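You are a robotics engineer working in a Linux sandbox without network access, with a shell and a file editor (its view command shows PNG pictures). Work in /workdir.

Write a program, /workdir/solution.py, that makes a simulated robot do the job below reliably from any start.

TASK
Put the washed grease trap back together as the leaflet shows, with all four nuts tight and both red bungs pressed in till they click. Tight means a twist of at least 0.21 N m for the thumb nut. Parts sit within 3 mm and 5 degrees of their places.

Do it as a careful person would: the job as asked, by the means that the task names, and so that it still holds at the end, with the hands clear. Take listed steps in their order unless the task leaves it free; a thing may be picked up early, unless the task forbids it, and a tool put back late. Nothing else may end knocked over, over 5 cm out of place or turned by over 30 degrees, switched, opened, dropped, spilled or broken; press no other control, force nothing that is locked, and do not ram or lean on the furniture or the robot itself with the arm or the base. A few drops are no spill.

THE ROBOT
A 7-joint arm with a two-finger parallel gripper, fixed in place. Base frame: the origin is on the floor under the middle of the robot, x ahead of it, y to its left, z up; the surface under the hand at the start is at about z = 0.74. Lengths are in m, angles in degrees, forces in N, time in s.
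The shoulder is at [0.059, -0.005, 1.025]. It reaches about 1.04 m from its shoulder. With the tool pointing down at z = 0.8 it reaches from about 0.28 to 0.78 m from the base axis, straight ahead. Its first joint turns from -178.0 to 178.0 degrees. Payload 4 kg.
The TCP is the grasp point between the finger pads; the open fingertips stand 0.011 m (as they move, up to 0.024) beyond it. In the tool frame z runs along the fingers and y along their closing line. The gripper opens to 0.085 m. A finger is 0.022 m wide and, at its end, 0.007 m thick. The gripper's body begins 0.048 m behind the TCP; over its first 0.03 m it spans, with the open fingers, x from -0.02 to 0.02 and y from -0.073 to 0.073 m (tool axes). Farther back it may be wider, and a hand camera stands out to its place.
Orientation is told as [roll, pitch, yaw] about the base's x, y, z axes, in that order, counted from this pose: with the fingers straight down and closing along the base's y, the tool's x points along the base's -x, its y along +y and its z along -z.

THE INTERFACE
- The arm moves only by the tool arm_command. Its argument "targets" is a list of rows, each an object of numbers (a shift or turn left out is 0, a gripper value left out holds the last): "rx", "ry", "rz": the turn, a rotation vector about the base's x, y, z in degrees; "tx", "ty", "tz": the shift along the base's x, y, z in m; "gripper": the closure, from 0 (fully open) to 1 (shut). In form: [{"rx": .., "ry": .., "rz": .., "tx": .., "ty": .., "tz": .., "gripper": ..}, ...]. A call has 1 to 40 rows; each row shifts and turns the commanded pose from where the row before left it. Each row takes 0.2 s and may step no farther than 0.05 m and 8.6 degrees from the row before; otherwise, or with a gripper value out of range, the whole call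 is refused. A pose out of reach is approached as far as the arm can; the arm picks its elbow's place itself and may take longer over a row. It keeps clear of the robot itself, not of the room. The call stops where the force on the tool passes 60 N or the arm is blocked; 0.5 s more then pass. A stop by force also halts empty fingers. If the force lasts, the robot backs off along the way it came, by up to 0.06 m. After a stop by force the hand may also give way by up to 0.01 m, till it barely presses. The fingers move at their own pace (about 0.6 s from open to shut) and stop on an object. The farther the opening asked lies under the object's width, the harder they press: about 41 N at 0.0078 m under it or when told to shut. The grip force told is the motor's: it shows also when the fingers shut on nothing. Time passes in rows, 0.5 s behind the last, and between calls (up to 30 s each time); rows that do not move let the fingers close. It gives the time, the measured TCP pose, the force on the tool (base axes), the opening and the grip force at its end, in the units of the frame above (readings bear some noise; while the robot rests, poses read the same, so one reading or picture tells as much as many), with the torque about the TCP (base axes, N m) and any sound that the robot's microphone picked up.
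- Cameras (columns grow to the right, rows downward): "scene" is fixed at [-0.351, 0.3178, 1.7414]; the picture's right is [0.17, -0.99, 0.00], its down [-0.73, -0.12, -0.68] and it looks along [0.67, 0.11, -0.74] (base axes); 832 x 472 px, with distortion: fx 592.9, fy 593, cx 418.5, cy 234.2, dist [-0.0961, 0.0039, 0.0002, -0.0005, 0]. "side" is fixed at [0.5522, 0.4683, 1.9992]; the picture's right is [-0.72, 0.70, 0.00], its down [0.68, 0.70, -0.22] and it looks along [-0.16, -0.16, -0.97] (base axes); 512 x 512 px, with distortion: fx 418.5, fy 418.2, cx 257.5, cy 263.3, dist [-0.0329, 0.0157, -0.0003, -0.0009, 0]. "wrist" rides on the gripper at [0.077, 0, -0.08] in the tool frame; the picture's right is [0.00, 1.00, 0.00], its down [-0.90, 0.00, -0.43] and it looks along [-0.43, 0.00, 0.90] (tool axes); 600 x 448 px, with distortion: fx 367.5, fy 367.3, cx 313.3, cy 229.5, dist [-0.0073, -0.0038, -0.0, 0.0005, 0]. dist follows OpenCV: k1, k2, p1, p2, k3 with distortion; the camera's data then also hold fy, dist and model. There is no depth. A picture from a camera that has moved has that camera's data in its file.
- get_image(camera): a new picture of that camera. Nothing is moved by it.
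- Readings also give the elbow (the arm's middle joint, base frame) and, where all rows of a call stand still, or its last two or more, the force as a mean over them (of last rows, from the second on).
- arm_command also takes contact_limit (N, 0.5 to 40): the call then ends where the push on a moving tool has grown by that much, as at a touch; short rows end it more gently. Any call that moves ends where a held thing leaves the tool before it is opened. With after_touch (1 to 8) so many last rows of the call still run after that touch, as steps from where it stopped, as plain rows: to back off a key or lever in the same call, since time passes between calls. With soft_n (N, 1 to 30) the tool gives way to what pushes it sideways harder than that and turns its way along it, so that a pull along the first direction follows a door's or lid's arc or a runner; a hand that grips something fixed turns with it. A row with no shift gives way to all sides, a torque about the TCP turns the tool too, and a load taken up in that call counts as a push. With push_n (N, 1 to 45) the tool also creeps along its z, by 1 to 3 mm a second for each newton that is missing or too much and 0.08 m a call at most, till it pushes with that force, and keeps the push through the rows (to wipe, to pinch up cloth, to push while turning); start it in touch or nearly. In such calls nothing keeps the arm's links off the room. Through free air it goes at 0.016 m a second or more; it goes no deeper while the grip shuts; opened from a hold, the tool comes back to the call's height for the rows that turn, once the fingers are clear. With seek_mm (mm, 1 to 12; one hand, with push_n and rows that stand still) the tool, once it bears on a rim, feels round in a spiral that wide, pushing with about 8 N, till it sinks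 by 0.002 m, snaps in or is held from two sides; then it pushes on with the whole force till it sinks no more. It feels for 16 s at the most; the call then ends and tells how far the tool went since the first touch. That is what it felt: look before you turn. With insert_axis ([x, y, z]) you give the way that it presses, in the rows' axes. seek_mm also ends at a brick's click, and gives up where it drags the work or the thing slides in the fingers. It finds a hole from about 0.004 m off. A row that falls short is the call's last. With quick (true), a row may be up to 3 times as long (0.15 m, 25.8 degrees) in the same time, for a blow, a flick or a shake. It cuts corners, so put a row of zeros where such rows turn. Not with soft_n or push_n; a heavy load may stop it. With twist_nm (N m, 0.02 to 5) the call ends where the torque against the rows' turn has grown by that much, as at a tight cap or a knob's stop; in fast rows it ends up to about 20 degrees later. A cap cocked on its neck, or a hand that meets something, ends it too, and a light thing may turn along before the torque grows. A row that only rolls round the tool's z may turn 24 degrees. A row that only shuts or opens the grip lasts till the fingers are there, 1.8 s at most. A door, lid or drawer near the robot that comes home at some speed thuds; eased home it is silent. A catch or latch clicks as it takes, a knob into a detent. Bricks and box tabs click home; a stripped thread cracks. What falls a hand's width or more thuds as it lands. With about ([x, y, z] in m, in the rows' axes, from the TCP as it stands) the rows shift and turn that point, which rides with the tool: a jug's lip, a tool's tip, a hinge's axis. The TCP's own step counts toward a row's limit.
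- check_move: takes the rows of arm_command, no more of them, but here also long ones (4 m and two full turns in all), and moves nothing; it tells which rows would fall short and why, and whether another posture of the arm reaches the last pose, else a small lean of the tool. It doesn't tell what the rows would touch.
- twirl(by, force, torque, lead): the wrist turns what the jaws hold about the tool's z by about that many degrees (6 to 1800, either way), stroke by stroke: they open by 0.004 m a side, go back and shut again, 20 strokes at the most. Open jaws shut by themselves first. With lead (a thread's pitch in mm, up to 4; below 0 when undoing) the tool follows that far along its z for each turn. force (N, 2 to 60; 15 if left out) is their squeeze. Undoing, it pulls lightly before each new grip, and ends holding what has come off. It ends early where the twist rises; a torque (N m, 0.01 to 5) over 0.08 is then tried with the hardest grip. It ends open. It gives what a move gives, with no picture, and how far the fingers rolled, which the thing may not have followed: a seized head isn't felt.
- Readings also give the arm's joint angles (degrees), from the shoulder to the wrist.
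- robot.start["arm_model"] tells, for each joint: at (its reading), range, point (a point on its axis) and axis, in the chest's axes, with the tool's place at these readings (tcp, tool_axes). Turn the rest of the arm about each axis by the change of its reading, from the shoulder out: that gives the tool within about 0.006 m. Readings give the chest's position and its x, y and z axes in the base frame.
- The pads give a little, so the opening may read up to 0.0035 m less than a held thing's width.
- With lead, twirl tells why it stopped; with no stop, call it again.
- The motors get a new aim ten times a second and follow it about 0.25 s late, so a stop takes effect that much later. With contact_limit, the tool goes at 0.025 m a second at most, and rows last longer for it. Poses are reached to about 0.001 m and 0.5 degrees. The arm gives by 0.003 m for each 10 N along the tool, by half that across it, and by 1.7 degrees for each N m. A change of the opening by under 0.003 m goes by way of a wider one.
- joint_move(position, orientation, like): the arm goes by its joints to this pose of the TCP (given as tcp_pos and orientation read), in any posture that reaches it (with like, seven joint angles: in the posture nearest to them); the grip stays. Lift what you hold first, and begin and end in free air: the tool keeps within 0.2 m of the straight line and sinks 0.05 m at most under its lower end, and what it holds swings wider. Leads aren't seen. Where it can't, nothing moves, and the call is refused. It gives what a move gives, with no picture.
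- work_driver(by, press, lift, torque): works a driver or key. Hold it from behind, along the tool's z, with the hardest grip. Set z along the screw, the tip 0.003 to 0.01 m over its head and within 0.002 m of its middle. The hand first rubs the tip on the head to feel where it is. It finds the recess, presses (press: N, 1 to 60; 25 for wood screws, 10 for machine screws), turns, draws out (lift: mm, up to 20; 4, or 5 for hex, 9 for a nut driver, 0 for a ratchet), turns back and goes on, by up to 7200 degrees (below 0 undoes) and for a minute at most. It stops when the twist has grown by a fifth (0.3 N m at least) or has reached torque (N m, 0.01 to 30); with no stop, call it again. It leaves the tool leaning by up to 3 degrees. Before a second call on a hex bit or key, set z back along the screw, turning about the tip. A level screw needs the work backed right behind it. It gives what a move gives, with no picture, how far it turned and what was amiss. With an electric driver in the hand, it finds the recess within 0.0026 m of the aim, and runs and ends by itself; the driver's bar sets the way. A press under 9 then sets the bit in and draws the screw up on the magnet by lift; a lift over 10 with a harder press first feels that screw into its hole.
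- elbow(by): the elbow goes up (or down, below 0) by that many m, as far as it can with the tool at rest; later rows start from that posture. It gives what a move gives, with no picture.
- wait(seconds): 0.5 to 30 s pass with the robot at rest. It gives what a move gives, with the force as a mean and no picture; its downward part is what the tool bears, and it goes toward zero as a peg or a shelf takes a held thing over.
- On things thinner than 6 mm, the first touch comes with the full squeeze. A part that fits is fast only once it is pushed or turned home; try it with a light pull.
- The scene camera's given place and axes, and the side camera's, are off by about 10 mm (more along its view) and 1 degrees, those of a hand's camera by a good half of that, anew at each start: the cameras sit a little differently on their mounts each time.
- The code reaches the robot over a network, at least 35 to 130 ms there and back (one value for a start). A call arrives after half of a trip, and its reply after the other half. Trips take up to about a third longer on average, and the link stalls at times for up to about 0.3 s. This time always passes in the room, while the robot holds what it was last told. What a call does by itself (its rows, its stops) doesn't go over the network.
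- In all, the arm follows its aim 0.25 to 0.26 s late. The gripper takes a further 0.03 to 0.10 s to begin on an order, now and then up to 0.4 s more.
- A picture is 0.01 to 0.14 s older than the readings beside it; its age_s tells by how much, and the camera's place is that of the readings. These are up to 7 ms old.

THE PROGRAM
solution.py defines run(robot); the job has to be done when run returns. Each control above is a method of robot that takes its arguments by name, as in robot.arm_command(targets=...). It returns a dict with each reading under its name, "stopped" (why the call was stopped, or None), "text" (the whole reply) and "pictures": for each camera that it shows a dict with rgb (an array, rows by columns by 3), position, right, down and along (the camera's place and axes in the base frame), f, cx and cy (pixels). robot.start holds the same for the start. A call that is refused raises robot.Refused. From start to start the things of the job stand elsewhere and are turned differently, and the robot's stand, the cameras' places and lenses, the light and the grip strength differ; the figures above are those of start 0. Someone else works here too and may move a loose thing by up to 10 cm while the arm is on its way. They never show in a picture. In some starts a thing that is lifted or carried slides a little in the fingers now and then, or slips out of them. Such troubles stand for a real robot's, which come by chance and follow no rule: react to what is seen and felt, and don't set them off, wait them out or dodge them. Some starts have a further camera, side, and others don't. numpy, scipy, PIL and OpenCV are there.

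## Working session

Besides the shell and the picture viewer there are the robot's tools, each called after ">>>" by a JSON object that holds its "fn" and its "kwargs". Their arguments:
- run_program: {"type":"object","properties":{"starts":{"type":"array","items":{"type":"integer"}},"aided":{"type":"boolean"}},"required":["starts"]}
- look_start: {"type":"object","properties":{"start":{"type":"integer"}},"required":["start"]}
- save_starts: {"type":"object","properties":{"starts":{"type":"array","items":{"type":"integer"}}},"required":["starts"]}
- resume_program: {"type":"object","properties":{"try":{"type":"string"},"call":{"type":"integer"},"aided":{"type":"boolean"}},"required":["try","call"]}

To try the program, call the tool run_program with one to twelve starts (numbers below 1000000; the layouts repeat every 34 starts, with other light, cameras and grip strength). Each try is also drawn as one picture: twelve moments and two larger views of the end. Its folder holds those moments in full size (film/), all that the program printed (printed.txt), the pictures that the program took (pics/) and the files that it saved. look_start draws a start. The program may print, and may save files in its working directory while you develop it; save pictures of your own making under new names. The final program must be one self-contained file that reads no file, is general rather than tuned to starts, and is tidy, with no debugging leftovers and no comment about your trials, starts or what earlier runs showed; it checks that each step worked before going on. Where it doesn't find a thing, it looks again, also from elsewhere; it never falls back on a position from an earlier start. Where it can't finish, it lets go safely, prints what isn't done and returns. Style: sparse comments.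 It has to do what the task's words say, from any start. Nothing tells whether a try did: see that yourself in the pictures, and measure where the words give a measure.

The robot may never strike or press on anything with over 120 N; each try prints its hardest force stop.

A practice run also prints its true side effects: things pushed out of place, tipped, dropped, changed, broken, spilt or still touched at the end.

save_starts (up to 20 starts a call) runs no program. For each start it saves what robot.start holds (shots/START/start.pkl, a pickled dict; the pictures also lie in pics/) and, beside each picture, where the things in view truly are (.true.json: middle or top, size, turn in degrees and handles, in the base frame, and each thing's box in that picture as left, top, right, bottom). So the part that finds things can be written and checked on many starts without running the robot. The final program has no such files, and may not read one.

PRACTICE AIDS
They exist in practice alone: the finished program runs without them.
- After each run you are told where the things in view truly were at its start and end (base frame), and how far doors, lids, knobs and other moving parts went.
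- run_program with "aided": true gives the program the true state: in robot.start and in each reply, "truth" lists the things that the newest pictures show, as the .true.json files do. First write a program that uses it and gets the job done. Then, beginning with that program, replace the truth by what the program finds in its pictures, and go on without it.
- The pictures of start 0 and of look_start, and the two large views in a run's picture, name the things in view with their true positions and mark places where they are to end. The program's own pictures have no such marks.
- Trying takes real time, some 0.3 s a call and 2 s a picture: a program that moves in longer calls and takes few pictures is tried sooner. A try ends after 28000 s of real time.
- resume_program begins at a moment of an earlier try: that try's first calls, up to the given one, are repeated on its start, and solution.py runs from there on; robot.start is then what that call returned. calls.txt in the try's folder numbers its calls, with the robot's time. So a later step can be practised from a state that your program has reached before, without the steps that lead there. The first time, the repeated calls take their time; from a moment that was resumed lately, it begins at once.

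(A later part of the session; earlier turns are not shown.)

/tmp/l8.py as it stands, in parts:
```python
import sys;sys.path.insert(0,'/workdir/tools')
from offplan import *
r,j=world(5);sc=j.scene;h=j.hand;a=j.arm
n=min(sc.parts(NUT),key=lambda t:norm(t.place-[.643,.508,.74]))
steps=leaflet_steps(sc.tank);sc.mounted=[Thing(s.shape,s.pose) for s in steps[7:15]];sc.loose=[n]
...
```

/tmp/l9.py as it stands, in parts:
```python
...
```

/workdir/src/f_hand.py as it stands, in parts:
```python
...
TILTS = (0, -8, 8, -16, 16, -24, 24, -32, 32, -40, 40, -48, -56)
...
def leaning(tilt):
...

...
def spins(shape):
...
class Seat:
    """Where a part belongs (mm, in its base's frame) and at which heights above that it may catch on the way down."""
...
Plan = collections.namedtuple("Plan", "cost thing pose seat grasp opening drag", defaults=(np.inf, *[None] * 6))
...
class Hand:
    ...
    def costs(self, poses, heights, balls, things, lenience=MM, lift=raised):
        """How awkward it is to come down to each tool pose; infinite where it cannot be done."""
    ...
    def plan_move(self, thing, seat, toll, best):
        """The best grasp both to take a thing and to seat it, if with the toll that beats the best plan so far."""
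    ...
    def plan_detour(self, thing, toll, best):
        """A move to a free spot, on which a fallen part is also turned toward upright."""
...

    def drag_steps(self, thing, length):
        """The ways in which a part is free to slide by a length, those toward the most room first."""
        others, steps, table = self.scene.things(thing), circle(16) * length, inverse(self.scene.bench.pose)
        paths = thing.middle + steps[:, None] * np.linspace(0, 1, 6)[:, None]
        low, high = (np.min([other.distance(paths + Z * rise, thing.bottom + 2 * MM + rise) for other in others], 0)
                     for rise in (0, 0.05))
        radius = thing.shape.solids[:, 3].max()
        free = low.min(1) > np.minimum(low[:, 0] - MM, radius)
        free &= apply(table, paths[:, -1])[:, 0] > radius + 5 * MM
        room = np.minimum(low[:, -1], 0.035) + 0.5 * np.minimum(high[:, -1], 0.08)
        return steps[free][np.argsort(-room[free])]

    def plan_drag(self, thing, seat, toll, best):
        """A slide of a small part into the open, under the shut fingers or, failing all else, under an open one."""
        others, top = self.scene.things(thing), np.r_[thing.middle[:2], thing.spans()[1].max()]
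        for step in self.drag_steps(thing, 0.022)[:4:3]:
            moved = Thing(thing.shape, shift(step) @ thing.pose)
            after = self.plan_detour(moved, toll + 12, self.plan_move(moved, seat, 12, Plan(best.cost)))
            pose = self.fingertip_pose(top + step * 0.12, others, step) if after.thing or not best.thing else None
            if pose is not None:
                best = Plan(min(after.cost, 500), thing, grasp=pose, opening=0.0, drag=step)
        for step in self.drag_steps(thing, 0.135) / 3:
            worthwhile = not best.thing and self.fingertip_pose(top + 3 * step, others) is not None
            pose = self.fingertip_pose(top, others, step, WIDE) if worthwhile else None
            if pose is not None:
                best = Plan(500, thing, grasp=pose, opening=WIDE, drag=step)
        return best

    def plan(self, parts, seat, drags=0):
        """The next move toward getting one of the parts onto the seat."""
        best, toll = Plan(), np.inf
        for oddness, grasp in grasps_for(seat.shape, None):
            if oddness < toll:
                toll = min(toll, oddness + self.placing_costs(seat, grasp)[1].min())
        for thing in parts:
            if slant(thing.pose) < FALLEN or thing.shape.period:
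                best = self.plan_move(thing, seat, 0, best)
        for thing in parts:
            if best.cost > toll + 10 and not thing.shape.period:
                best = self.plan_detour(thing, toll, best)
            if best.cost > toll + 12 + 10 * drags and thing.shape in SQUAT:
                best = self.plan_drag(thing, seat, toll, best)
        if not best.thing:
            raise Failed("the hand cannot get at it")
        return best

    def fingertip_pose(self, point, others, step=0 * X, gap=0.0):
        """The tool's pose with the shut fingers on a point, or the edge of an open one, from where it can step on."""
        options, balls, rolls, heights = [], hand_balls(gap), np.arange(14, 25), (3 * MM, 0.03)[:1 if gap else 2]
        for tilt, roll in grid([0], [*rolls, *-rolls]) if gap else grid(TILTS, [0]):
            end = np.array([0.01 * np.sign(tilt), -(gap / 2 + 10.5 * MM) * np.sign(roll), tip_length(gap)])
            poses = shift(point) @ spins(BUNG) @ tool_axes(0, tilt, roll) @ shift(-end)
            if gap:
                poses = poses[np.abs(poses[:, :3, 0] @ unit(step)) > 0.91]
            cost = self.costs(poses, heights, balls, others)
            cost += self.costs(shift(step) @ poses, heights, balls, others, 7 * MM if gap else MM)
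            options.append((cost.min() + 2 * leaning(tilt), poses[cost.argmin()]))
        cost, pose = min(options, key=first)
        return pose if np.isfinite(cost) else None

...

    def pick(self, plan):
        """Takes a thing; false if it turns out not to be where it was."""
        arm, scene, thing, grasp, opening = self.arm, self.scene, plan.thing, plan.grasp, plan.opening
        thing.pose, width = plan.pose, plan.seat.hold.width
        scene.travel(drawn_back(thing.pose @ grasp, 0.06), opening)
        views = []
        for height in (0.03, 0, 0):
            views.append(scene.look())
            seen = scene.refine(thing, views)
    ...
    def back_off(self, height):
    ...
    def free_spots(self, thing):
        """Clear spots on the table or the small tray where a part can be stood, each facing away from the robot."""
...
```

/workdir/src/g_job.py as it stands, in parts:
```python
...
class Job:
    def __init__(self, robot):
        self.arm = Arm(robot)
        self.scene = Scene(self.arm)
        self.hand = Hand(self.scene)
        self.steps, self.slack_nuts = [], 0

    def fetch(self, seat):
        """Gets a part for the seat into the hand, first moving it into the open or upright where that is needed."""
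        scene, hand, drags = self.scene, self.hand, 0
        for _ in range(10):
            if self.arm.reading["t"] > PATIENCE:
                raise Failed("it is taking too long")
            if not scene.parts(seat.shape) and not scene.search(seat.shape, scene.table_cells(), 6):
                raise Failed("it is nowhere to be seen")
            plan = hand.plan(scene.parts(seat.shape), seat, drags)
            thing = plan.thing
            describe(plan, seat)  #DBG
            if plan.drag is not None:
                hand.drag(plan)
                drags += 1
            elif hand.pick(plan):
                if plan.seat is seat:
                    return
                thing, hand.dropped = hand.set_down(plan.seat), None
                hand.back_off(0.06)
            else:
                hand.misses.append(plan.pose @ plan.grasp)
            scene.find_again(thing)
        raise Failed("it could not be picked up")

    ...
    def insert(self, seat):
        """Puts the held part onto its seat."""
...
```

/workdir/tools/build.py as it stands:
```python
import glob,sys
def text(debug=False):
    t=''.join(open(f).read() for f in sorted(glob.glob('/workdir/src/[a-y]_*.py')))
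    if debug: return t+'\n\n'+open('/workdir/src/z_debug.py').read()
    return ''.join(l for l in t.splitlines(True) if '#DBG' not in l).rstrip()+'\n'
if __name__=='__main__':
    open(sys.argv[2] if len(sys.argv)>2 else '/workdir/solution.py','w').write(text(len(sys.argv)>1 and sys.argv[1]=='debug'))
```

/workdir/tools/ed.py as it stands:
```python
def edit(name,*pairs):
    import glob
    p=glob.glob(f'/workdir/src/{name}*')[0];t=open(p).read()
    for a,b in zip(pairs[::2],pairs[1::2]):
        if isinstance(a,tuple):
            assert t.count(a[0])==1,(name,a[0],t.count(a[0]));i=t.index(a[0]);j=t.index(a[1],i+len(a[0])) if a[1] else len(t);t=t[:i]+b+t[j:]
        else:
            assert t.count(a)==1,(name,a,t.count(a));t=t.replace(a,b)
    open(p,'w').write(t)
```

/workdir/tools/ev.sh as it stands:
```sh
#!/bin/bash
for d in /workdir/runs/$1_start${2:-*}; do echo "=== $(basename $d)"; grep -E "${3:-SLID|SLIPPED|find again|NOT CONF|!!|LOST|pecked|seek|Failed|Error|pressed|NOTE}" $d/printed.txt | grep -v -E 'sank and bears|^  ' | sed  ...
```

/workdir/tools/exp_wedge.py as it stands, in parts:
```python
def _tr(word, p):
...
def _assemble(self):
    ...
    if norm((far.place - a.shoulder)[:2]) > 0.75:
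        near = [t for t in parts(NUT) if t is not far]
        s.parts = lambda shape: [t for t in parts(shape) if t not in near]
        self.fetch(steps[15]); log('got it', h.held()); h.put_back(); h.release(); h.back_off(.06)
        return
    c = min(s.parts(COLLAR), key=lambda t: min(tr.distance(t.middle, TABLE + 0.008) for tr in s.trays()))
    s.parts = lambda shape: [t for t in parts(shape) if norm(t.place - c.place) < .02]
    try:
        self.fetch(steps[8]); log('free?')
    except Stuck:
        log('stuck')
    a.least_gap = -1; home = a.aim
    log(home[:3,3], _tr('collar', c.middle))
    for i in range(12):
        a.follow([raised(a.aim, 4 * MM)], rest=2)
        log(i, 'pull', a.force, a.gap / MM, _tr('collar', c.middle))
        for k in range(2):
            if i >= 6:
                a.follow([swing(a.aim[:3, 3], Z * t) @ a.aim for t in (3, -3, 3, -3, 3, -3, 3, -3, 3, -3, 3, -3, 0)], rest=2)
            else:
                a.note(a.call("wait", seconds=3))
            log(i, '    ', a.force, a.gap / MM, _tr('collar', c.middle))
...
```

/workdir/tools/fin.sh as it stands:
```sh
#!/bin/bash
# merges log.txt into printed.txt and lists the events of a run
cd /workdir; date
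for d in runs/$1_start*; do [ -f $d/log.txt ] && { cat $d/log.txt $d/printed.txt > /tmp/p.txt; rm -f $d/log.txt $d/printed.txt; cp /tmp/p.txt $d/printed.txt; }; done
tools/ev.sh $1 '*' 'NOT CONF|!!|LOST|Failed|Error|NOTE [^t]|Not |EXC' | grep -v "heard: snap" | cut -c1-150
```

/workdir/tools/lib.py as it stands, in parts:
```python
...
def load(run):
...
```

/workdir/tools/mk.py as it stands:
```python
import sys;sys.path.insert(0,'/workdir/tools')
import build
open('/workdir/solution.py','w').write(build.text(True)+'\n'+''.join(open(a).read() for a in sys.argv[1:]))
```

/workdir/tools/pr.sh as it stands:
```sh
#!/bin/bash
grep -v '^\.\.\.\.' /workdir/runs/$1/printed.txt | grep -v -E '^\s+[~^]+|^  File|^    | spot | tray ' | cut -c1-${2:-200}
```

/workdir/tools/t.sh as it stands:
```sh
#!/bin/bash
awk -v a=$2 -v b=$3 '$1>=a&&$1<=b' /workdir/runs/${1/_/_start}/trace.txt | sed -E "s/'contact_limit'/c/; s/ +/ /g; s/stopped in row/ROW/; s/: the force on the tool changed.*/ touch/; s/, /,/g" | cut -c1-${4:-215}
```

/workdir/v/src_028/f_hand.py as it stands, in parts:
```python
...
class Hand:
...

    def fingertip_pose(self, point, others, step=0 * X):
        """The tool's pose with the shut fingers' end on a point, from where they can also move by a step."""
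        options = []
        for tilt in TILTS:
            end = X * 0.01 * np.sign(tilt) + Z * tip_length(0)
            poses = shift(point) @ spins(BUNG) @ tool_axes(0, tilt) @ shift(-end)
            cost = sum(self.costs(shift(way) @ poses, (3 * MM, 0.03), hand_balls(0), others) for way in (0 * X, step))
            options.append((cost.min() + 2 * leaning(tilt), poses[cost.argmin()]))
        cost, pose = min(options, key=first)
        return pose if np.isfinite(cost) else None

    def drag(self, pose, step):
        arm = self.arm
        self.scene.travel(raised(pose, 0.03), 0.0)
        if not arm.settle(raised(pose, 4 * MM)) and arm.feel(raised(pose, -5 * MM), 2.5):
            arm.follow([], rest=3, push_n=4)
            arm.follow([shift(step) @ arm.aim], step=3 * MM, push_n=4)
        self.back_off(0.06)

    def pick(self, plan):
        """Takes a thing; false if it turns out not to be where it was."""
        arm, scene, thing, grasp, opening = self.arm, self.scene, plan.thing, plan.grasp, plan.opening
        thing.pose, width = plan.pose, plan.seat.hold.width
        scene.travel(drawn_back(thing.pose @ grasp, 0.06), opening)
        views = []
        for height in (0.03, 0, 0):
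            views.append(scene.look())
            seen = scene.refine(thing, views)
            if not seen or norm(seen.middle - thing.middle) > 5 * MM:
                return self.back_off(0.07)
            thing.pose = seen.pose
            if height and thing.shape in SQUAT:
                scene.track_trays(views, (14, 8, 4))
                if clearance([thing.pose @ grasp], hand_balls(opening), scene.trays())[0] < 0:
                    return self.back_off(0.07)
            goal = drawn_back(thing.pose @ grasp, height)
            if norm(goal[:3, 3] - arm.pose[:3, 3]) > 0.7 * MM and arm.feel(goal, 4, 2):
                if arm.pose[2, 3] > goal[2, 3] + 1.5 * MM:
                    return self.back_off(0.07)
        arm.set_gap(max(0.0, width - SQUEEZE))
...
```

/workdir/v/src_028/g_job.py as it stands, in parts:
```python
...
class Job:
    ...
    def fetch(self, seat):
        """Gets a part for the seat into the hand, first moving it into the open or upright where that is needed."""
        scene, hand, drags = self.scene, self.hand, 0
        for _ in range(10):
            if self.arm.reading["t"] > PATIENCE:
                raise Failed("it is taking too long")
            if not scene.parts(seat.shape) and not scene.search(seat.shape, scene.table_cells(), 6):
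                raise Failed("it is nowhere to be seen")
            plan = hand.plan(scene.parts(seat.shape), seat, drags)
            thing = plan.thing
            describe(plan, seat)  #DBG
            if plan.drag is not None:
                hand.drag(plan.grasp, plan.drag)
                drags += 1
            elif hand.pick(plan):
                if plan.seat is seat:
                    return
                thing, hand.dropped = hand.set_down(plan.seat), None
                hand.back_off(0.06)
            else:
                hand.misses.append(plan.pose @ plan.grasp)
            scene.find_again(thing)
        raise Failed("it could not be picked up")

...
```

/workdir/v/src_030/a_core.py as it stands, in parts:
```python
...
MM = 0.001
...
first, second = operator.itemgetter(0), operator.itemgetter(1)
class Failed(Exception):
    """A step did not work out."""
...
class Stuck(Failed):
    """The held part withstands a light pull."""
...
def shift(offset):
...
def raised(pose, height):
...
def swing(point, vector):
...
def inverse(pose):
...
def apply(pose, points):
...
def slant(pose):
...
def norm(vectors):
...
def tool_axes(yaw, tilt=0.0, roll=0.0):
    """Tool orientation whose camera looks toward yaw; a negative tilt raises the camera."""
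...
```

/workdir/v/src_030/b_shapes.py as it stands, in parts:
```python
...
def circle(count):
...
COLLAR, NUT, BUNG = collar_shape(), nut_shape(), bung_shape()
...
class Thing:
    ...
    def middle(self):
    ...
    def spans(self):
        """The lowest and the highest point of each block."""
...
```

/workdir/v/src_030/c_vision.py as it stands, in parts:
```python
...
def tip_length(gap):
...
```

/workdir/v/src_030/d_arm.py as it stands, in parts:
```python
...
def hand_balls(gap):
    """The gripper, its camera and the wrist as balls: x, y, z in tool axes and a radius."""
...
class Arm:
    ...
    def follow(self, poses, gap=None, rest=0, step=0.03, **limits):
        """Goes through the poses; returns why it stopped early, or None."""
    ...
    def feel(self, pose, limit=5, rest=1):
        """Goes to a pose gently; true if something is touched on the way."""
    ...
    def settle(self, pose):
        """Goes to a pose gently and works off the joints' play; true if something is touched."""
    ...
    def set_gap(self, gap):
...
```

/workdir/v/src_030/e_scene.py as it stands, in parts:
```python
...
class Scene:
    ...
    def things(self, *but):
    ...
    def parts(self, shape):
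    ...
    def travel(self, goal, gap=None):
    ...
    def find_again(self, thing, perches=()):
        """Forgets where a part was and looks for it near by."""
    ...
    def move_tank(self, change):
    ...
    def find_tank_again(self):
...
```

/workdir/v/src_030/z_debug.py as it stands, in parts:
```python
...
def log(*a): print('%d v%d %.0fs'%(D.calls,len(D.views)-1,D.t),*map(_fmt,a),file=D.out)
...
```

```bash
cd /workdir && bash tools/t.sh 031_5 28 84 170; python3 - <<'E'
import pickle,numpy as np
L=pickle.load(open('/workdir/runs/031_start5/log.pkl','rb'));last=None
for c,t,p,o,g,tr in L['hist']:
    k=[(x['centre'],x['yaw']) for x in tr if 'tank' in x['name']]
    if k and k!=last: print(c,k);last=k
E
```

```text
28 103.7 n23 p[0.6793,0.5507,0.8146] miss[-0.9 1.3 -0.1] [ 0.2 -0. 0. ] F[ 0.24 -0.05 0.18] T[0.01,-0.03,0.0] g85.2/0 j[ 43 78 24 14 -28 70 -77] 
30 105.6 n4 {c: 4} p[0.676,0.5449,0.7955] miss[ 3.3 0.6 10.3] [ 0.2 -0.3 0.1] F[ 6.9 4.4 -1. ] T[-0.27,0.3,0.05] g84.8/0 j[ 42 81 24 10 -28 73 -78] ROW 2 touch
31 107.3 n6 p[0.6638,0.5345,0.8579] miss[1.2 3.2 2.5] [0.1 0. 0. ] F[-0.15 -0.14 0.21] T[-0.02,0.01,0.02] g85.4/0 j[ 44 71 24 22 -27 71 -75] 
32 111.2 n16 p[0.594,0.4721,0.9061] miss[-1.3 -2.2 -2. ] [-0.1 -0.3 -0.1] F[-0.16 -0.13 -0.14] T[0.0,0.01,0.02] g85.4/0 j[51 46 15 70 -7 41 -9] 
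34 113.8 n9 p[0.6336,0.3517,0.9202] miss[ 0.5 -0.6 -1.1] [0. 0.1 0. ] F[ 0.02 -0.36 0.16] T[0.02,0.03,-0.05] g85.4/0 j[ 36 53 12 46 -10 77 3] 
36 148.2 n19 p[0.6794,0.5501,0.8118] miss[ 0.1 -1.6 -0.6] [0. 0. 0.] F[0.01 0.06 0.1 ] T[0.02,-0.01,-0.03] g85.4/0 j[ 43 77 20 16 -24 69 -77] 
38 150.3 n3 {c: 4} p[0.6712,0.5459,0.7853] miss[-1.6 1.6 -0.4] [-0.1 -0. 0. ] F[ 0.27 0.38 -0.26] T[0.02,-0.04,-0.03] g85.4/0 j[ 43 80 20 13 -23 71 -78] 
39 151.5 n3 {c: 4} p[0.6729,0.5434,0.785] miss[ 0.1 -0.9 -0.7] [-0.1 -0. 0. ] F[ 0.43 0.97 -0.09] T[-0.06,-0.01,-0.05] g85.4/0 j[ 42 80 20 13 -23 71 -77] 
40 152.7 n3 {c: 4} p[0.6733,0.5438,0.786] miss[ 0.5 -0.5 0.3] [ 0. -0.1 0. ] F[ 0.47 0.87 -1.09] T[0.01,0.01,0.03] g85.4/0 j[ 42 80 20 13 -23 71 -77] 
41 154.0 n3 {c: 4} p[0.6725,0.5429,0.7853] miss[-0.3 -1.4 -0.4] [-0.4 0.4 0.2] F[ 3.86 3.73 -0.77] T[-0.28,0.28,0.2] g84.8/0 j[ 42 81 20 10 -23 73 -78] ROW 3 touch
42 155.7 n6 p[0.6611,0.5269,0.8468] miss[-0.1 -2.7 0.9] [-0.1 0. -0. ] F[0.06 0.27 0.74] T[-0.05,-0.03,-0.01] g85.2/0 j[ 44 70 19 25 -22 70 -75] 
43 159.6 n16 p[0.5942,0.4774,0.9073] miss[ 0.1 0.9 -0.8] [-0.2 -0. 0. ] F[-0.32 -0.05 -0.04] T[0.0,0.0,0.01] g85.2/0 j[ 50 46 11 68 -3 42 -12] 
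45 162.1 n9 p[0.6316,0.3549,0.9186] miss[-0.8 -0. -2.9] [-0.1 -0.2 0.2] F[-0.04 -0.43 0.06] T[-0.01,-0.03,-0.01] g85.2/0 j[34 53 6 47 -5 76 1] 
47 196.5 n19 p[0.68,0.5502,0.8127] miss[ 0.7 -1.3 0.5] [-0.1 0.3 -0.1] F[-0.35 -0.03 -0.01] T[0.04,0.01,0.0] g85.2/0 j[ 42 79 14 10 -18 72 -78] 
49 198.7 n3 {c: 4} p[0.6728,0.5445,0.7876] miss[-0.1 0.2 2.4] [ 0.2 -0.1 -0.1] F[-0.09 0.03 -0.03] T[0.0,0.03,-0.02] g85.2/0 j[ 42 80 14 14 -18 70 -78] 
50 200.0 n2 {c: 2.5} p[0.672,0.5434,0.7791] miss[-0.9 -0.9 3.9] [-0.1 0.3 -0.1] F[-1.2 0.9 0.9] T[-0.05,-0.01,-0.02] g85.2/1 j[ 42 80 14 13 -18 70 -78] ROW 2 touch
51 201.2 n3 {'push_n': 4} p[0.6728,0.5441,0.7792] miss[-0.1 -0.2 0.1] [-0.1 0.3 -0.1] F[-0.68 -0.6 2.8 ] T[-0.11,0.16,-0.02] g85.2/1 j[ 42 81 14 11 -18 72 -78] 
52 205.0 n16 {'push_n': 4} p[0.7042,0.5141,0.7751] miss[-0.4 1.8 -4.1] [0.1 0.1 0. ] F[-1.7 -0.1 5.1] T[-0.14,0.14,-0.06] g86.1/0 j[ 38 81 13 12 -18 69 -75] 
53 206.7 n6 p[0.6945,0.4957,0.831] miss[ 3. -3.3 -4.1] [ 0.2 -0.3 0.2] F[ 5.73 3.08 -4.16] T[-0.03,0.15,0.09] g84.3/0 j[ 39 71 13 27 -18 65 -71] 
54 210.0 n13 p[0.596,0.4748,0.9053] miss[ 1.8 -1.4 -2.5] [ 0.2 -0.1 0. ] F[-0.07 0.18 -0.01] T[-0.06,-0.01,0.01] g85.0/0 j[ 46 46 5 69 4 41 -16] 
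56 212.5 n9 p[0.6331,0.3542,0.9204] miss[ 0.7 -0.5 -1.2] [0.2 0.2 0.2] F[ 0.13 -0.25 0.14] T[-0.02,-0.02,0.0] g85.0/0 j[32 53 0 46 0 76 -1] 
58 247.1 n20 p[0.7225,0.5159,0.8117] miss[ 2.3 0.2 -1.7] [ 0. 0. -0.1] F[0.13 0.13 0.05] T[-0.05,0.02,0.0] g85.0/0 j[ 38 80 12 10 -13 70 -86] 
60 249.2 n3 {c: 4} p[0.7131,0.5079,0.7856] miss[ 0.4 -1.8 -1. ] [-0.1 -0. -0.1] F[ 0. -0.09 0. ] T[0.03,0.02,-0.04] g85.0/0 j[ 39 80 12 14 -13 68 -86] 
61 250.4 n3 {c: 4} p[0.7118,0.5098,0.7852] miss[-0.9 0.1 -1.4] [-0.1 -0. -0.1] F[ 0.13 -0.05 -0.25] T[-0.01,-0.02,0.0] g85.0/0 j[ 39 80 12 14 -13 68 -86] 
62 251.6 n3 {c: 4} p[0.7124,0.5101,0.7872] miss[-0.3 0.4 0.6] [-0.1 -0. -0.1] F[-0.04 -0.07 0.54] T[0.01,0.03,0.02] g85.0/0 j[ 39 80 12 12 -13 69 -86] 
63 252.7 n3 {c: 4} p[0.7125,0.5102,0.7876] miss[-0.2 0.5 1. ] [-0.1 -0. -0.1] F[ 0.25 -0.11 0.3 ] T[0.03,-0.01,0.0] g85.0/0 j[ 39 80 12 12 -13 69 -86] 
64 253.9 n3 {c: 4} p[0.7131,0.5094,0.7862] miss[ 0.4 -0.3 -0.4] [-0.1 -0. -0.1] F[-0.08 -0.17 0.1 ] T[0.01,-0.02,-0.03] g85.0/0 j[ 39 80 12 12 -13 69 -86] 
65 255.0 n2 {c: 2.5} p[0.7111,0.5088,0.7804] miss[-1.6 -0.9 3.8] [-0.1 0.1 -0.1] F[0.1 0.4 0.3] T[-0.01,0.06,-0.03] g85.0/0 j[ 39 80 12 15 -13 67 -86] ROW 2 touch
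66 256.2 n3 {'push_n': 4} p[0.7115,0.509,0.7804] miss[-1.3 -0.6 0. ] [-0.1 0.1 -0.1] F[-0.96 -0.41 1.99] T[-0.1,0.13,0.0] g85.0/0 j[ 39 80 12 14 -13 68 -86] 
67 260.0 n16 {'push_n': 4} p[0.7443,0.4784,0.7764] miss[ 1. 1.2 -4. ] [-0. 0.4 -0.1] F[-1.8 1. 3.9] T[-0.05,0.14,-0.08] g86.1/1 j[ 35 83 11 8 -13 70 -83] 
68 261.8 n6 p[0.7284,0.4641,0.8352] miss[ 0.4 -0.7 -1.2] [ 0.1 -0.1 -0. ] F[-0.2 -0.37 0. ] T[-0.02,-0.01,0.02] g85.2/0 j[ 36 71 10 26 -13 64 -81] 
69 266.6 n21 p[0.6527,0.4218,0.9061] miss[ 0.5 -1.1 -1.9] [0.4 0.2 0.2] F[ 0.25 -0.06 -0.28] T[0.03,-0.01,-0.01] g85.2/0 j[ 22 51 -19 62 3 47 28] 
71 268.9 n8 p[0.5418,0.4223,0.9138] miss[ 0.1 -0.4 -0.9] [ 0.1 -0.2 0.2] F[-0.16 -0.21 -0.13] T[0.0,-0.03,0.01] g85.2/0 j[ 26 38 -18 85 3 34 20] 
73 299.0 n25 p[0.7443,0.4914,0.8179] miss[-3.3 -1.2 -0.3] [ 0.1 0.1 -0.2] F[ 0.17 0.22 -0.37] T[0.02,0.01,0.02] g85.2/0 j[ 35 76 9 18 -16 64 -70] 
75 301.2 n3 {c: 4} p[0.7415,0.4865,0.7878] miss[ 0. 1. -1.5] [ 0.1 -0.3 -0.1] F[-0.04 -0.04 -0.13] T[0.0,-0.01,-0.01] g85.2/0 j[ 34 80 9 15 -16 65 -70] 
76 302.4 n3 {c: 4} p[0.7423,0.4855,0.7893] miss[ 0.8 -0. -0. ] [ 0.1 -0.3 -0.1] F[-0.08 0.21 -0.03] T[0.0,0.01,-0.03] g85.2/0 j[ 34 80 9 15 -16 65 -70] 
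77 303.6 n3 {c: 4} p[0.7423,0.4856,0.7892] miss[ 0.8 0.1 -0.1] [-0.3 0.1 -0.1] F[-0.08 0.22 -0.24] T[-0.03,-0.02,0.02] g85.2/0 j[ 34 81 9 11 -16 68 -71] 
78 304.9 n3 {c: 4} p[0.7417,0.485,0.7902] miss[ 0.2 -0.5 0.9] [0. 0.2 0.3] F[ 0.19 0.18 -0.03] T[0.03,-0.01,0.0] g85.2/0 j[ 34 81 9 11 -16 68 -70] 
79 306.0 n3 {c: 4} p[0.7416,0.4852,0.7886] miss[ 0.1 -0.3 -0.7] [0. 0.2 0.3] F[ 0.1 0.23 -0.04] T[0.0,0.0,0.02] g85.2/0 j[ 34 81 9 11 -16 68 -70] 
80 307.2 n2 {c: 2.5} p[0.7407,0.4851,0.7821] miss[-0.8 -0.4 2.8] [0.1 0.1 0.3] F[-0.3 -0.9 1.5] T[-0.04,0.02,0.0] g85.2/0 j[ 34 81 9 12 -16 67 -70] ROW 2 touch
81 308.4 n3 {'push_n': 4} p[0.7412,0.4856,0.7822] miss[-0.3 0.1 0.1] [0. 0.1 0.2] F[-1.02 -0.58 2.68] T[-0.12,0.14,-0.01] g85.2/0 j[ 34 82 9 11 -16 68 -70] 
82 311.9 n15 {'push_n': 4} p[0.7829,0.47,0.7796] miss[ 0.1 1.6 -2.6] [0.1 0.4 0.2] F[-0.9 1.2 2.7] T[-0.03,0.08,-0.02] g85.8/0 j[ 31 84 8 8 -17 64 -67] 
83 313.7 n6 p[0.7664,0.4488,0.8366] miss[ 1.7 1.2 -3. ] [ 0. -0.1 -0.1] F[-0.2 -0.35 0.24] T[-0.01,-0.01,-0.03] g84.9/0 j[ 31 70 7 29 -17 57 -63] 
84 317.0 n13 p[0.6633,0.4195,0.9085] miss[-0.7 0.1 0.5] [ 0.4 -0.1 0.1] F[-0.39 -0.11 0.22] T[-0.01,-0.01,-0.04] g84.9/0 j[35 48 -1 64 4 42 -8] 
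1 [([0.504, 0.47, 0.808], -44.0)]
30 [([0.504, 0.469, 0.808], -45.0)]
31 [([0.503, 0.467, 0.808], -45.0)]
41 [([0.503, 0.467, 0.808], -46.0)]
42 [([0.502, 0.464, 0.808], -47.0)]
53 [([0.501, 0.46, 0.808], -49.0)]
54 [([0.499, 0.454, 0.808], -52.0)]
```

```bash
cd /workdir && export OMP_NUM_THREADS=1 OPENBLAS_NUM_THREADS=1 && cat > /tmp/e1.py <<'E'
import sys;sys.path.insert(0,'/workdir/tools')
from ed import edit
edit('f_', '''    def drag_steps(self, thing, length):
        """The ways in which a part is free to slide by a length, those toward the most room first."""
        others, steps, table = self.scene.things(thing), circle(16) * length,''','''    def drag_steps(self, thing):
        """The steps by which a part is free to slide, those toward the most room first."""
        others, steps, table = self.scene.things(thing), circle(16) * 0.022,''',
('    def plan_drag(self', '    def plan(self, parts'), '''    def plan_drag(self, thing, seat, toll, best):
        """A slide of a small part into the open, under the fingertips, after which it can be taken."""
        others, top = self.scene.things(thing), np.r_[thing.middle[:2], thing.spans()[1].max()]
        for step in self.drag_steps(thing)[:4:3]:
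            moved = Thing(thing.shape, shift(step) @ thing.pose)
            after = self.plan_detour(moved, toll + 12, self.plan_move(moved, seat, 12, Plan(best.cost)))
            pose = self.fingertip_pose(top + step * 0.12, others, step) if after.thing or not best.thing else None
            if pose is not None:
                best = Plan(min(after.cost, 500), thing, grasp=pose, drag=step)
        return best

''',
'''        if not best.thing:
            raise Failed("the hand cannot get at it")
''','',
'"""The next move toward getting one of the parts onto the seat."""','"""The next move toward getting one of the parts onto the seat; empty if there is none."""',
('    def fingertip_pose(self', '    def pick(self'), '''    def fingertip_pose(self, point, others, step=0 * X):
        """The tool's pose with the shut fingers on a point, from where it can also move on by a step."""
        options, balls = [], hand_balls(0.0)
        for tilt in TILTS:
            end = np.array([0.01 * np.sign(tilt), 0, tip_length(0.0)])
            poses = shift(point) @ spins(BUNG) @ tool_axes(0, tilt) @ shift(-end)
            cost = sum(self.costs(shift(move) @ poses, (3 * MM, 0.03), balls, others) for move in (0 * X, step))
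            options.append((cost.min() + 2 * leaning(tilt), poses[cost.argmin()]))
        cost, pose = min(options, key=first)
        return pose if np.isfinite(cost) else None

    def drag(self, pose, step):
        arm = self.arm
        self.scene.travel(raised(pose, 0.03), 0.0)
        if not arm.settle(raised(pose, 4 * MM)) and arm.feel(raised(pose, -6 * MM), 2.5):
            arm.follow([], rest=3, push_n=4)
            arm.follow([shift(step) @ arm.aim], step=3 * MM, push_n=4)
        self.back_off(0.06)

    def make_room(self, thing):
        """Eases the tank a little away from a part that lies close to its side; false where that is no help."""
        arm, scene, tank = self.arm, self.scene, self.scene.tank.pose
        x, y, z = apply(inverse(tank), thing.middle)
        if abs(x) > 0.19 or not 0.076 < abs(y) < 0.18 or z > 0.05:
            return False
        way = -np.sign(y) * tank[:3, 1]
        pose = self.fingertip_pose(apply(tank, (np.clip(x, -0.08, 0.08), 0, 0.102)) - way * 0.11, scene.things())
        if pose is None:
            return False
        scene.travel(raised(pose, 0.04), 0.0)
        if not arm.feel(pose, 4) and arm.feel(shift(way * 0.03) @ pose, 3):
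            arm.feel(shift(way * 0.034) @ arm.aim, 30)
            log("NOTE tank eased", arm.force)  #DBG
        arm.follow([pose, raised(pose, 0.06)])
        scene.find_tank_again()
        scene.find_again(thing)
        return True

''')
edit('g_', 'hand.drag(plan)', 'hand.drag(plan.grasp, plan.drag)',
'''            thing = plan.thing
''','''            thing = plan.thing
            if not thing:
                if self.tank_eased or not any(map(hand.make_room, scene.parts(seat.shape))):
                    raise Failed("the hand cannot get at it")
                self.tank_eased = True
                continue
''','self.steps, self.slack_nuts = [], 0','self.steps, self.slack_nuts, self.tank_eased = [], 0, False')
t=open('/workdir/tools/exp_wedge.py').read()
t=t.replace('''    try:
        self.fetch(steps[8])''','''    def stop(*k): raise Stuck('x')
    h.carry = stop
    try:
        self.fetch(steps[8])''')
open('/workdir/tools/exp_wedge.py','w').write(t)
E
python3 /tmp/e1.py && python3 tools/mk.py tools/exp_wedge.py && python3 tools/lint.py | tail -3
```

```text
unused def run
unused run
lines 2303 long [1086, 1097, 1320, 1487, 2001, 2011, 2037, 2041, 2184]
```

>>> {"fn": "run_program", "kwargs": {"starts": [5,33], "aided": true}}

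```text
start 5: the program ran to its end; ended at 152 s after 41 calls; force stops 0; side effects: none; picture: runs/032_start5/film.png
truly, at the start (base frame, m): grease trap tank middle [0.504, 0.47, 0.808], turned -44.0 degrees; strainer basket middle [0.66, 0.15, 0.794], turned -128.0 degrees; slotted black baffle middle [0.721, 0.251, 0.795], turned 45.0 degrees; blue weir baffle middle [0.687, 0.218, 0.795], turned 45.0 degrees; orange outlet baffle middle [0.755, 0.285, 0.795], turned 45.0 degrees; enzyme cartridge middle [0.842, 0.197, 0.788], turned -148.0 degrees; white standpipe middle [0.891, 0.117, 0.773], turned -86.0 degrees; grey trap bell middle [0.721, -0.02, 0.773], turned -41.0 degrees; grease trap lid middle [0.154, 0.713, 0.776], turned -31.0 degrees; nylon collar middle [0.282, 0.395, 0.748], turned 160.0 degrees; nylon collar middle [0.497, 0.289, 0.748], turned -7.0 degrees; nylon collar middle [0.25, 0.432, 0.748], turned 139.0 degrees; nylon collar middle [0.383, 0.209, 0.744], turned 172.0 degrees; thumb nut middle [0.302, 0.455, 0.751], turned -157.0 degrees; thumb nut middle [0.444, 0.35, 0.751], turned -50.0 degrees; thumb nut middle [0.643, 0.508, 0.747], turned 24.0 degrees
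truly, at the end (base frame, m): grease trap tank middle [0.497, 0.457, 0.808], turned -51.0 degrees; strainer basket middle [0.66, 0.15, 0.794], turned -128.0 degrees; slotted black baffle middle [0.721, 0.251, 0.795], turned 45.0 degrees; blue weir baffle middle [0.687, 0.218, 0.795], turned 45.0 degrees; orange outlet baffle middle [0.755, 0.285, 0.795], turned 45.0 degrees; enzyme cartridge middle [0.842, 0.197, 0.788], turned -148.0 degrees; white standpipe middle [0.891, 0.117, 0.773], turned -86.0 degrees; grey trap bell middle [0.721, -0.02, 0.773], turned -41.0 degrees; grease trap lid middle [0.154, 0.713, 0.776], turned -31.0 degrees; nylon collar middle [0.282, 0.395, 0.748], turned 160.0 degrees; nylon collar middle [0.497, 0.289, 0.748], turned -7.0 degrees; nylon collar middle [0.25, 0.432, 0.748], turned 139.0 degrees; nylon collar middle [0.383, 0.209, 0.744], turned 172.0 degrees; thumb nut middle [0.302, 0.455, 0.751], turned -157.0 degrees; thumb nut middle [0.444, 0.35, 0.751], turned -50.0 degrees; thumb nut middle [0.643, 0.508, 0.747], turned 24.0 degrees
Not done (the hand cannot get at it). Still to fit: standpipe, cartridge, bell, orange baffle, blue baffle, black baffle, basket, lid, collar, collar, collar, collar, nut, nut, nut, nut, bung, bung.
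41 v15 152s END left 18 real 226 cpu 86

start 33: the program ran to its end; ended at 274 s after 185 calls; force stops 0; side effects: trap front tipped; trap front on the floor; trap collar0 on the floor; trap collar1 on the floor; picture: runs/032_start33/film.png
truly, at the start (base frame, m): grease trap tank middle [0.427, 0.496, 0.808], turned -42.0 degrees; strainer basket middle [0.546, 0.218, 0.794], turned 45.0 degrees; slotted black baffle middle [0.636, 0.313, 0.795], turned 45.0 degrees; blue weir baffle middle [0.603, 0.279, 0.795], turned 45.0 degrees; orange outlet baffle middle [0.67, 0.347, 0.795], turned 45.0 degrees; enzyme cartridge middle [0.605, -0.002, 0.784], turned -13.0 degrees; white standpipe middle [0.695, 0.187, 0.777], turned -4.0 degrees; grey trap bell middle [0.502, 0.154, 0.777], turned -133.0 degrees; grease trap lid middle [0.198, 0.847, 0.777], turned 27.0 degrees; nylon collar middle [0.282, 0.302, 0.749], turned -45.0 degrees; nylon collar middle [0.263, 0.405, 0.748], turned 180.0 degrees; nylon collar middle [0.146, 0.37, 0.744], turned 149.0 degrees; nylon collar middle [0.44, 0.103, 0.744], turned 143.0 degrees; thumb nut middle [0.297, 0.343, 0.751], turned 45.0 degrees; thumb nut middle [0.272, 0.46, 0.751], turned 112.0 degrees; thumb nut middle [0.165, 0.457, 0.751], turned 107.0 degrees
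truly, at the end (base frame, m): grease trap tank middle [0.427, 0.496, 0.808], turned -42.0 degrees; strainer basket middle [0.546, 0.218, 0.794], turned 45.0 degrees; slotted black baffle middle [0.636, 0.313, 0.795], turned 45.0 degrees; blue weir baffle middle [0.603, 0.279, 0.795], turned 45.0 degrees; orange outlet baffle middle [0.67, 0.347, 0.795], turned 45.0 degrees; enzyme cartridge middle [0.605, -0.002, 0.784], turned -13.0 degrees; white standpipe middle [0.695, 0.187, 0.777], turned -4.0 degrees; grey trap bell middle [0.502, 0.154, 0.777], turned -133.0 degrees; grease trap lid middle [0.198, 0.847, 0.777], turned 27.0 degrees; nylon collar middle [0.321, 0.132, 0.015], turned -28.0 degrees; nylon collar middle [0.086, 2.373, 0.009], turned 90.0 degrees; nylon collar middle [0.146, 0.37, 0.744], turned 149.0 degrees; nylon collar middle [0.437, 0.1, 0.744], turned 141.0 degrees; thumb nut middle [0.124, 0.143, 0.053], turned -174.0 degrees; thumb nut middle [0.186, -0.022, 0.053], turned -97.0 degrees; thumb nut middle [0.17, 0.101, 0.06], turned -113.0 degrees
The grease trap is back together.
185 v64 274s END left 18 real 478 cpu 24.1
```

```bash
cd /workdir && bash tools/fin.sh 032 >/dev/null; bash tools/pr.sh 032_start5 | tail -12; bash tools/t.sh 032_5 25 32; bash tools/pr.sh 032_start33 | tail -62
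```

```text
1 v-1 2s !!  stopped in row 3: the arm was blocked (arm near the robot's body); the commanded pose is now the measured one [0.5 -0.1 -0.1] 85.2
25 v10 49s gauge 0.774 [0.203 0.671] [0.505 0.47 0.74] [2.33 -4.91 -2.53]
25 v10 49s bench [0.812 0.417 0.413] [0.315 0.247 0.74] 45
25 v10 49s leaflet [0.706 0.306 0.685 0.299 0.285 0.752]
31 v11 106s NOTE tank eased [14 7.3 3.8]
36 v13 113s tank again [-7.33 -12.8 0.000] [0.235 0.8 0.595 0.614]
36 v13 113s find again nut
40 v15 119s likeliest nut 2 0.722 [0.643 0.508 0.748] 0.000 <err -0.1 -0.1 1.3 t0>
40 v15 119s examine [0.643 0.508 0.748]
40 v15 119s likeliest nut 2 0.726 [0.643 0.508 0.748] 0.75 <err -0.0 -0.1 1.1 t0>
Not done (the hand cannot get at it). Still to fit: standpipe, cartridge, bell, orange baffle, blue baffle, black baffle, basket, lid, collar, collar, collar, collar, nut, nut, nut, nut, bung, bung.
41 v15 152s END left 18 real 226 cpu 86
26 66.1 n20 p[0.7245,0.2084,1.0417] miss[-0.9 0.6 -0.2] [-0.3 -0.1 -0. ] F[ 0.14 -0.09 0.11] T[-0.03,-0.03,0.0] g85.2/0 j[ 8 44 -3 47 -17 73 53] 
28 100.1 n17 p[0.6387,0.5026,0.9093] miss[2.4 3.8 1.3] [-0.1 -0.1 -0. ] F[0.11 0.42 0.07] T[0.02,0.0,0.01] g0.0/26 j[ 44 61 10 34 -10 70 2] 
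29 102.6 n3 {c: 4} p[0.6367,0.4959,0.8679] miss[ 0.4 -2.9 -0.1] [-0.1 -0.1 -0. ] F[ 0.2 -0.6 -1.1] T[0.04,0.04,-0.01] g0.0/26 j[ 44 61 10 41 -10 62 3] 
30 104.3 n3 {c: 3} p[0.6228,0.481,0.8679] miss[ 7.5 3.6 -0.1] [-0.1 -0.1 -0. ] F[-0.2 0.6 -0.6] T[0.0,0.0,-0.03] g0.0/27 j[ 44 57 11 50 -11 58 5] ROW 2 touch
31 106.5 n3 {c: 30} p[0.6087,0.4605,0.8752] miss[11.7 1.8 7.2] [ 0.9 -1.4 -0.2] F[14. 7.3 3.8] T[0.1,-0.26,-0.04] g0.0/24 j[ 45 52 10 60 -11 51 6] 
32 108.2 n5 p[0.6387,0.4959,0.9262] miss[ 2.4 -2.9 -1.8] [ 0.1 -0. 0. ] F[ 0. -0.3 0.5] T[-0.01,0.01,-0.01] g0.0/26 j[ 43 59 11 34 -10 72 3] 
24 v10 48s chosen 17.3 tilt 0 [3 0.000 25.3] 35.5 [0.282 0.303 0.75] 0.000
26 v11 72s refine collar [0.639 -0.828 -1.22] 0.000 0.768 <err 1.1 -0.2 -0.2 t0>
28 v12 75s refine collar [-0.101 0.003 0.000] 0.000 0.748 <err 1.0 -0.2 -0.2 t0>
30 v13 77s refine collar [-0.019 -0.097 0.000] 0.000 0.638 <err 1.0 -0.3 -0.2 t0>
31 v13 78s stuck
32 v14 78s [0.285 0.299 0.77] [[64.9 -37.9 9] 0]
34 v15 80s 0 pull [-0.080 -0.63 -1.78] 18.1 [[64.9 -37.9 10] 1]
36 v16 83s 0      [-0.54 -1.08 -0.21] 18.1 [[64.9 -37.9 10] 0]
38 v17 87s 0      [-0.51 -0.96 -0.17] 18.1 [[64.9 -37.9 10] 0]
39 v17 89s !!  stopped in row 4: the held thing left the tool; the commanded pose is now the measured one [-0.090 -0.48 -1.02] 9.2
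40 v18 89s more [-0.090 -0.48 -1.02] 9.2 [[65.6 -38.6 9] 0]
44 v19 93s 0 open [[65.6 -38.6 9] 0]
47 v20 95s 1 pull [0.090 0.21 -3.63] 17.9 [[64.9 -37.9 13] 2]
49 v21 99s 1      [-0.2 -0.090 -3.84] 17.9 [[64.9 -37.9 13] 2]
51 v22 103s 1      [-0.21 -0.12 -3.88] 17.9 [[64.9 -37.9 13] 2]
55 v23 106s 1 open [[64.9 -37.9 10] 3]
58 v24 109s 2 pull [-0.12 -0.19 -4.25] 18 [[64.9 -37.9 12] 3]
60 v25 112s 2      [-0.18 -0.32 -3.87] 18 [[64.9 -37.9 12] 3]
62 v26 116s 2      [0.19 0.23 -3.93] 18 [[64.9 -37.9 12] 3]
67 v27 121s 2 open [[64.9 -37.9 10] 3]
70 v28 124s 3 pull [-0.15 -0.53 -4.27] 18.3 [[64.9 -37.9 12] 3]
72 v29 127s 3      [0.060 -0.25 -3.78] 18.3 [[64.9 -37.9 13] 3]
74 v30 131s 3      [-0.19 -0.050 -4.05] 18.3 [[64.9 -37.9 13] 3]
81 v31 138s 3 open [[65.6 -38.6 10] 3]
84 v32 141s 4 pull [-0.22 -0.18 -3.95] 18 [[65.6 -37.2 12] 3]
86 v33 145s 4      [0.17 0.070 -3.92] 18 [[65.6 -37.2 12] 3]
88 v34 148s 4      [0.16 0.43 -3.87] 18 [[65.6 -37.2 12] 3]
95 v35 156s 4 open [[65.6 -37.2 10] 3]
98 v36 158s 5 pull [-0.12 -0.13 -3.97] 18.4 [[64.2 -37.2 13] 3]
100 v37 162s 5      [-0.1 -0.13 -3.82] 18.4 [[64.2 -37.2 13] 3]
102 v38 166s 5      [-0.040 -0.17 -3.96] 18.4 [[64.2 -37.2 13] 3]
109 v39 173s 5 open [[64.2 -37.2 10] 3]
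112 v40 175s 6 pull [-0.12 -0.64 -4.08] 18.4 [[66.3 -36.5 13] 3]
114 v41 179s 6      [0.47 0.65 -4.17] 18 [[65.6 -37.2 12] 3]
116 v42 183s 6      [0.31 -0.15 -3.93] 18 [[65.6 -37.2 13] 3]
120 v43 186s 6 open [[65.6 -37.2 10] 3]
123 v44 189s 7 pull [-0.070 -0.060 -3.94] 18.7 [[64.9 -37.9 13] 4]
125 v45 193s 7      [0.44 -0.56 -3.84] 18.2 [[65.6 -37.2 13] 3]
127 v46 196s 7      [-0.21 -0.020 -4.04] 18.2 [[64.9 -37.9 14] 2]
130 v47 199s 7 open [[64.9 -37.9 10] 2]
133 v48 201s 8 pull [0.080 -0.1 -3.85] 17.9 [[64.9 -37.9 12] 1]
135 v49 205s 8      [0.37 0.11 -3.72] 17.9 [[64.9 -37.9 13] 1]
137 v50 209s 8      [0.35 0.16 -3.55] 17.9 [[65.6 -37.2 13] 2]
140 v51 212s 8 open [[65.6 -37.2 11] 1]
143 v52 214s 9 pull [0.13 -0.32 -3.84] 18.1 [[64.9 -37.9 13] 1]
145 v53 218s 9      [0.14 -0.17 -4.11] 18.1 [[65.6 -37.2 14] 1]
147 v54 221s 9      [0.19 0.15 -3.43] 18.1 [[66.3 -37.9 14] 2]
154 v55 229s 9 open [[65.6 -37.2 11] 1]
157 v56 231s 10 pull [0.11 -0.030 -3.72] 17.9 [[64.2 -37.2 13] 1]
159 v57 235s 10      [0.55 -0.31 -2.81] 17.9 [[64.2 -37.2 13] 2]
161 v58 239s 10      [0.63 0.37 -2.95] 17.9 [[64.2 -37.2 13] 2]
166 v59 243s 10 open [[64.2 -37.2 11] 1]
169 v60 246s 11 pull [0.43 0.000 -3.65] 17.5 [[64.2 -37.2 13] 1]
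171 v61 250s 11      [0.16 0.23 -3.14] 17.5 [[65.6 -37.2 14] 2]
173 v62 253s 11      [0.43 0.29 -3.19] 17.5 [[66.3 -37.9 14] 2]
178 v63 258s 11 open [[66.3 -37.9 11] 1]
181 v64 261s [[64.2 -37.2 91] 14]
182 v64 264s !! heard: thud stopped in row 10: the held thing left the tool; the commanded pose is now the measured one [-0.95 -1.31 2.46] 9.1
183 v64 266s !! heard: thud, thud, thud  [0.2 0.000 -0.5] 9.1
184 v64 270s NOTE unwound [49.6 14.6 6.8 70.4 -1.7 95.2 1.8]
The grease trap is back together.
185 v64 274s END left 18 real 478 cpu 24.1
```

```bash
cd /workdir && export OMP_NUM_THREADS=1 OPENBLAS_NUM_THREADS=1 && head -6 /tmp/l8.py > /tmp/l9.py && cat >> /tmp/l9.py <<'E'
spot=h.free_spots(n)[0];seat=Seat(NUT,spot,0,0,0,[20])
sc.move_tank(shift(-sc.tank.pose[:3,1]*.016))
for d in range(20,44,4):
    sc.move_tank(shift(-sc.tank.pose[:3,1]*.004))
    p=h.plan_move(n,seat,0,Plan(90));print(d,p.cost,p.thing and (180-slant(p.pose@p.grasp)),flush=True)
E
timeout 500 python3 /tmp/l9.py; python3 - <<'E'
import pickle,numpy as np
L=pickle.load(open('/workdir/runs/032_start33/log.pkl','rb'));last=None
for c,t,p,o,g,tr in L['hist'][:175]:
    k=[x['yaw'] for x in tr if 'collar' in x['name'] and np.linalg.norm(np.subtract(x['centre'][:2],(.282,.302)))<.02]
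    if k and k!=last: print(c,k,end=' ');last=k
E
```

```text
20 90 None
24 90 None
28 90 None
32 51.12018698675775 7.999999999999972
36 29.927675739234342 7.999999999999972
40 15.09904878941182 16.000000000000114
1 [-45.0] 61 [-46.0] 113 [-47.0] 124 [-49.0] 134 [-50.0] 144 [-51.0] 146 [-52.0] 158 [-57.0] 172 [-56.0] 
```

```bash
cd /workdir && export OMP_NUM_THREADS=1 OPENBLAS_NUM_THREADS=1 && cat > /tmp/e1.py <<'E'
import sys;sys.path.insert(0,'/workdir/tools')
from ed import edit
edit('f_', "(np.clip(x, -0.08, 0.08), 0, 0.102)", "(x / 2, 0, 0.1)",
'''            arm.feel(shift(way * 0.034) @ arm.aim, 30)
''','''            touch = arm.pose
            for _ in range(16):
                if (arm.pose - touch)[:3, 3] @ way < 0.035 and norm(arm.force) < 35:
                    arm.follow([shift(way * 4 * MM - Z * (arm.pose - touch)[2, 3] / 2) @ arm.aim], rest=1)
''')
t=open('/workdir/tools/exp_wedge.py').read()
t=t[:t.index('    for i in range(12):')]+'''    for i in range(8):
        a.follow([raised(a.aim, 5 * MM)], rest=2)
        log(i, 'pull', a.force, a.gap / MM, _tr('collar', c.middle))
        for k in range(2):
            amp = 8 if i < 3 else 16
            a.follow([swing(c.middle, Z * t) @ a.aim for t in (*(amp, -amp) * 4, 0)], rest=2)
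            log(i, '    ', a.force, a.gap / MM, _tr('collar', c.middle), _tr('nut', np.array([.165, .457, .75])))
            if a.gap < .015: break
        if abs(a.force[2]) < .8 and a.gap > .016:
            a.follow([raised(a.aim, 8 * MM)], rest=3); log('more', a.force, a.gap / MM, _tr('collar', c.middle))
            if abs(a.force[2]) < .8 and a.gap > .016: log('FREE'); return
        a.set_gap(0.028); a.settle(home); log(i, 'open', _tr('collar', c.middle)); a.set_gap(0.0085)
    a.set_gap(0.028); h.back_off(0.08); log(_tr('collar', c.middle))
Job.assemble = _assemble
'''
open('/workdir/tools/exp_wedge.py','w').write(t)
E
python3 /tmp/e1.py && python3 tools/mk.py tools/exp_wedge.py && python3 tools/lint.py | tail -1
```

```text
lines 2306 long [1086, 1097, 1320, 1487, 2004, 2014, 2040, 2044, 2187]
```

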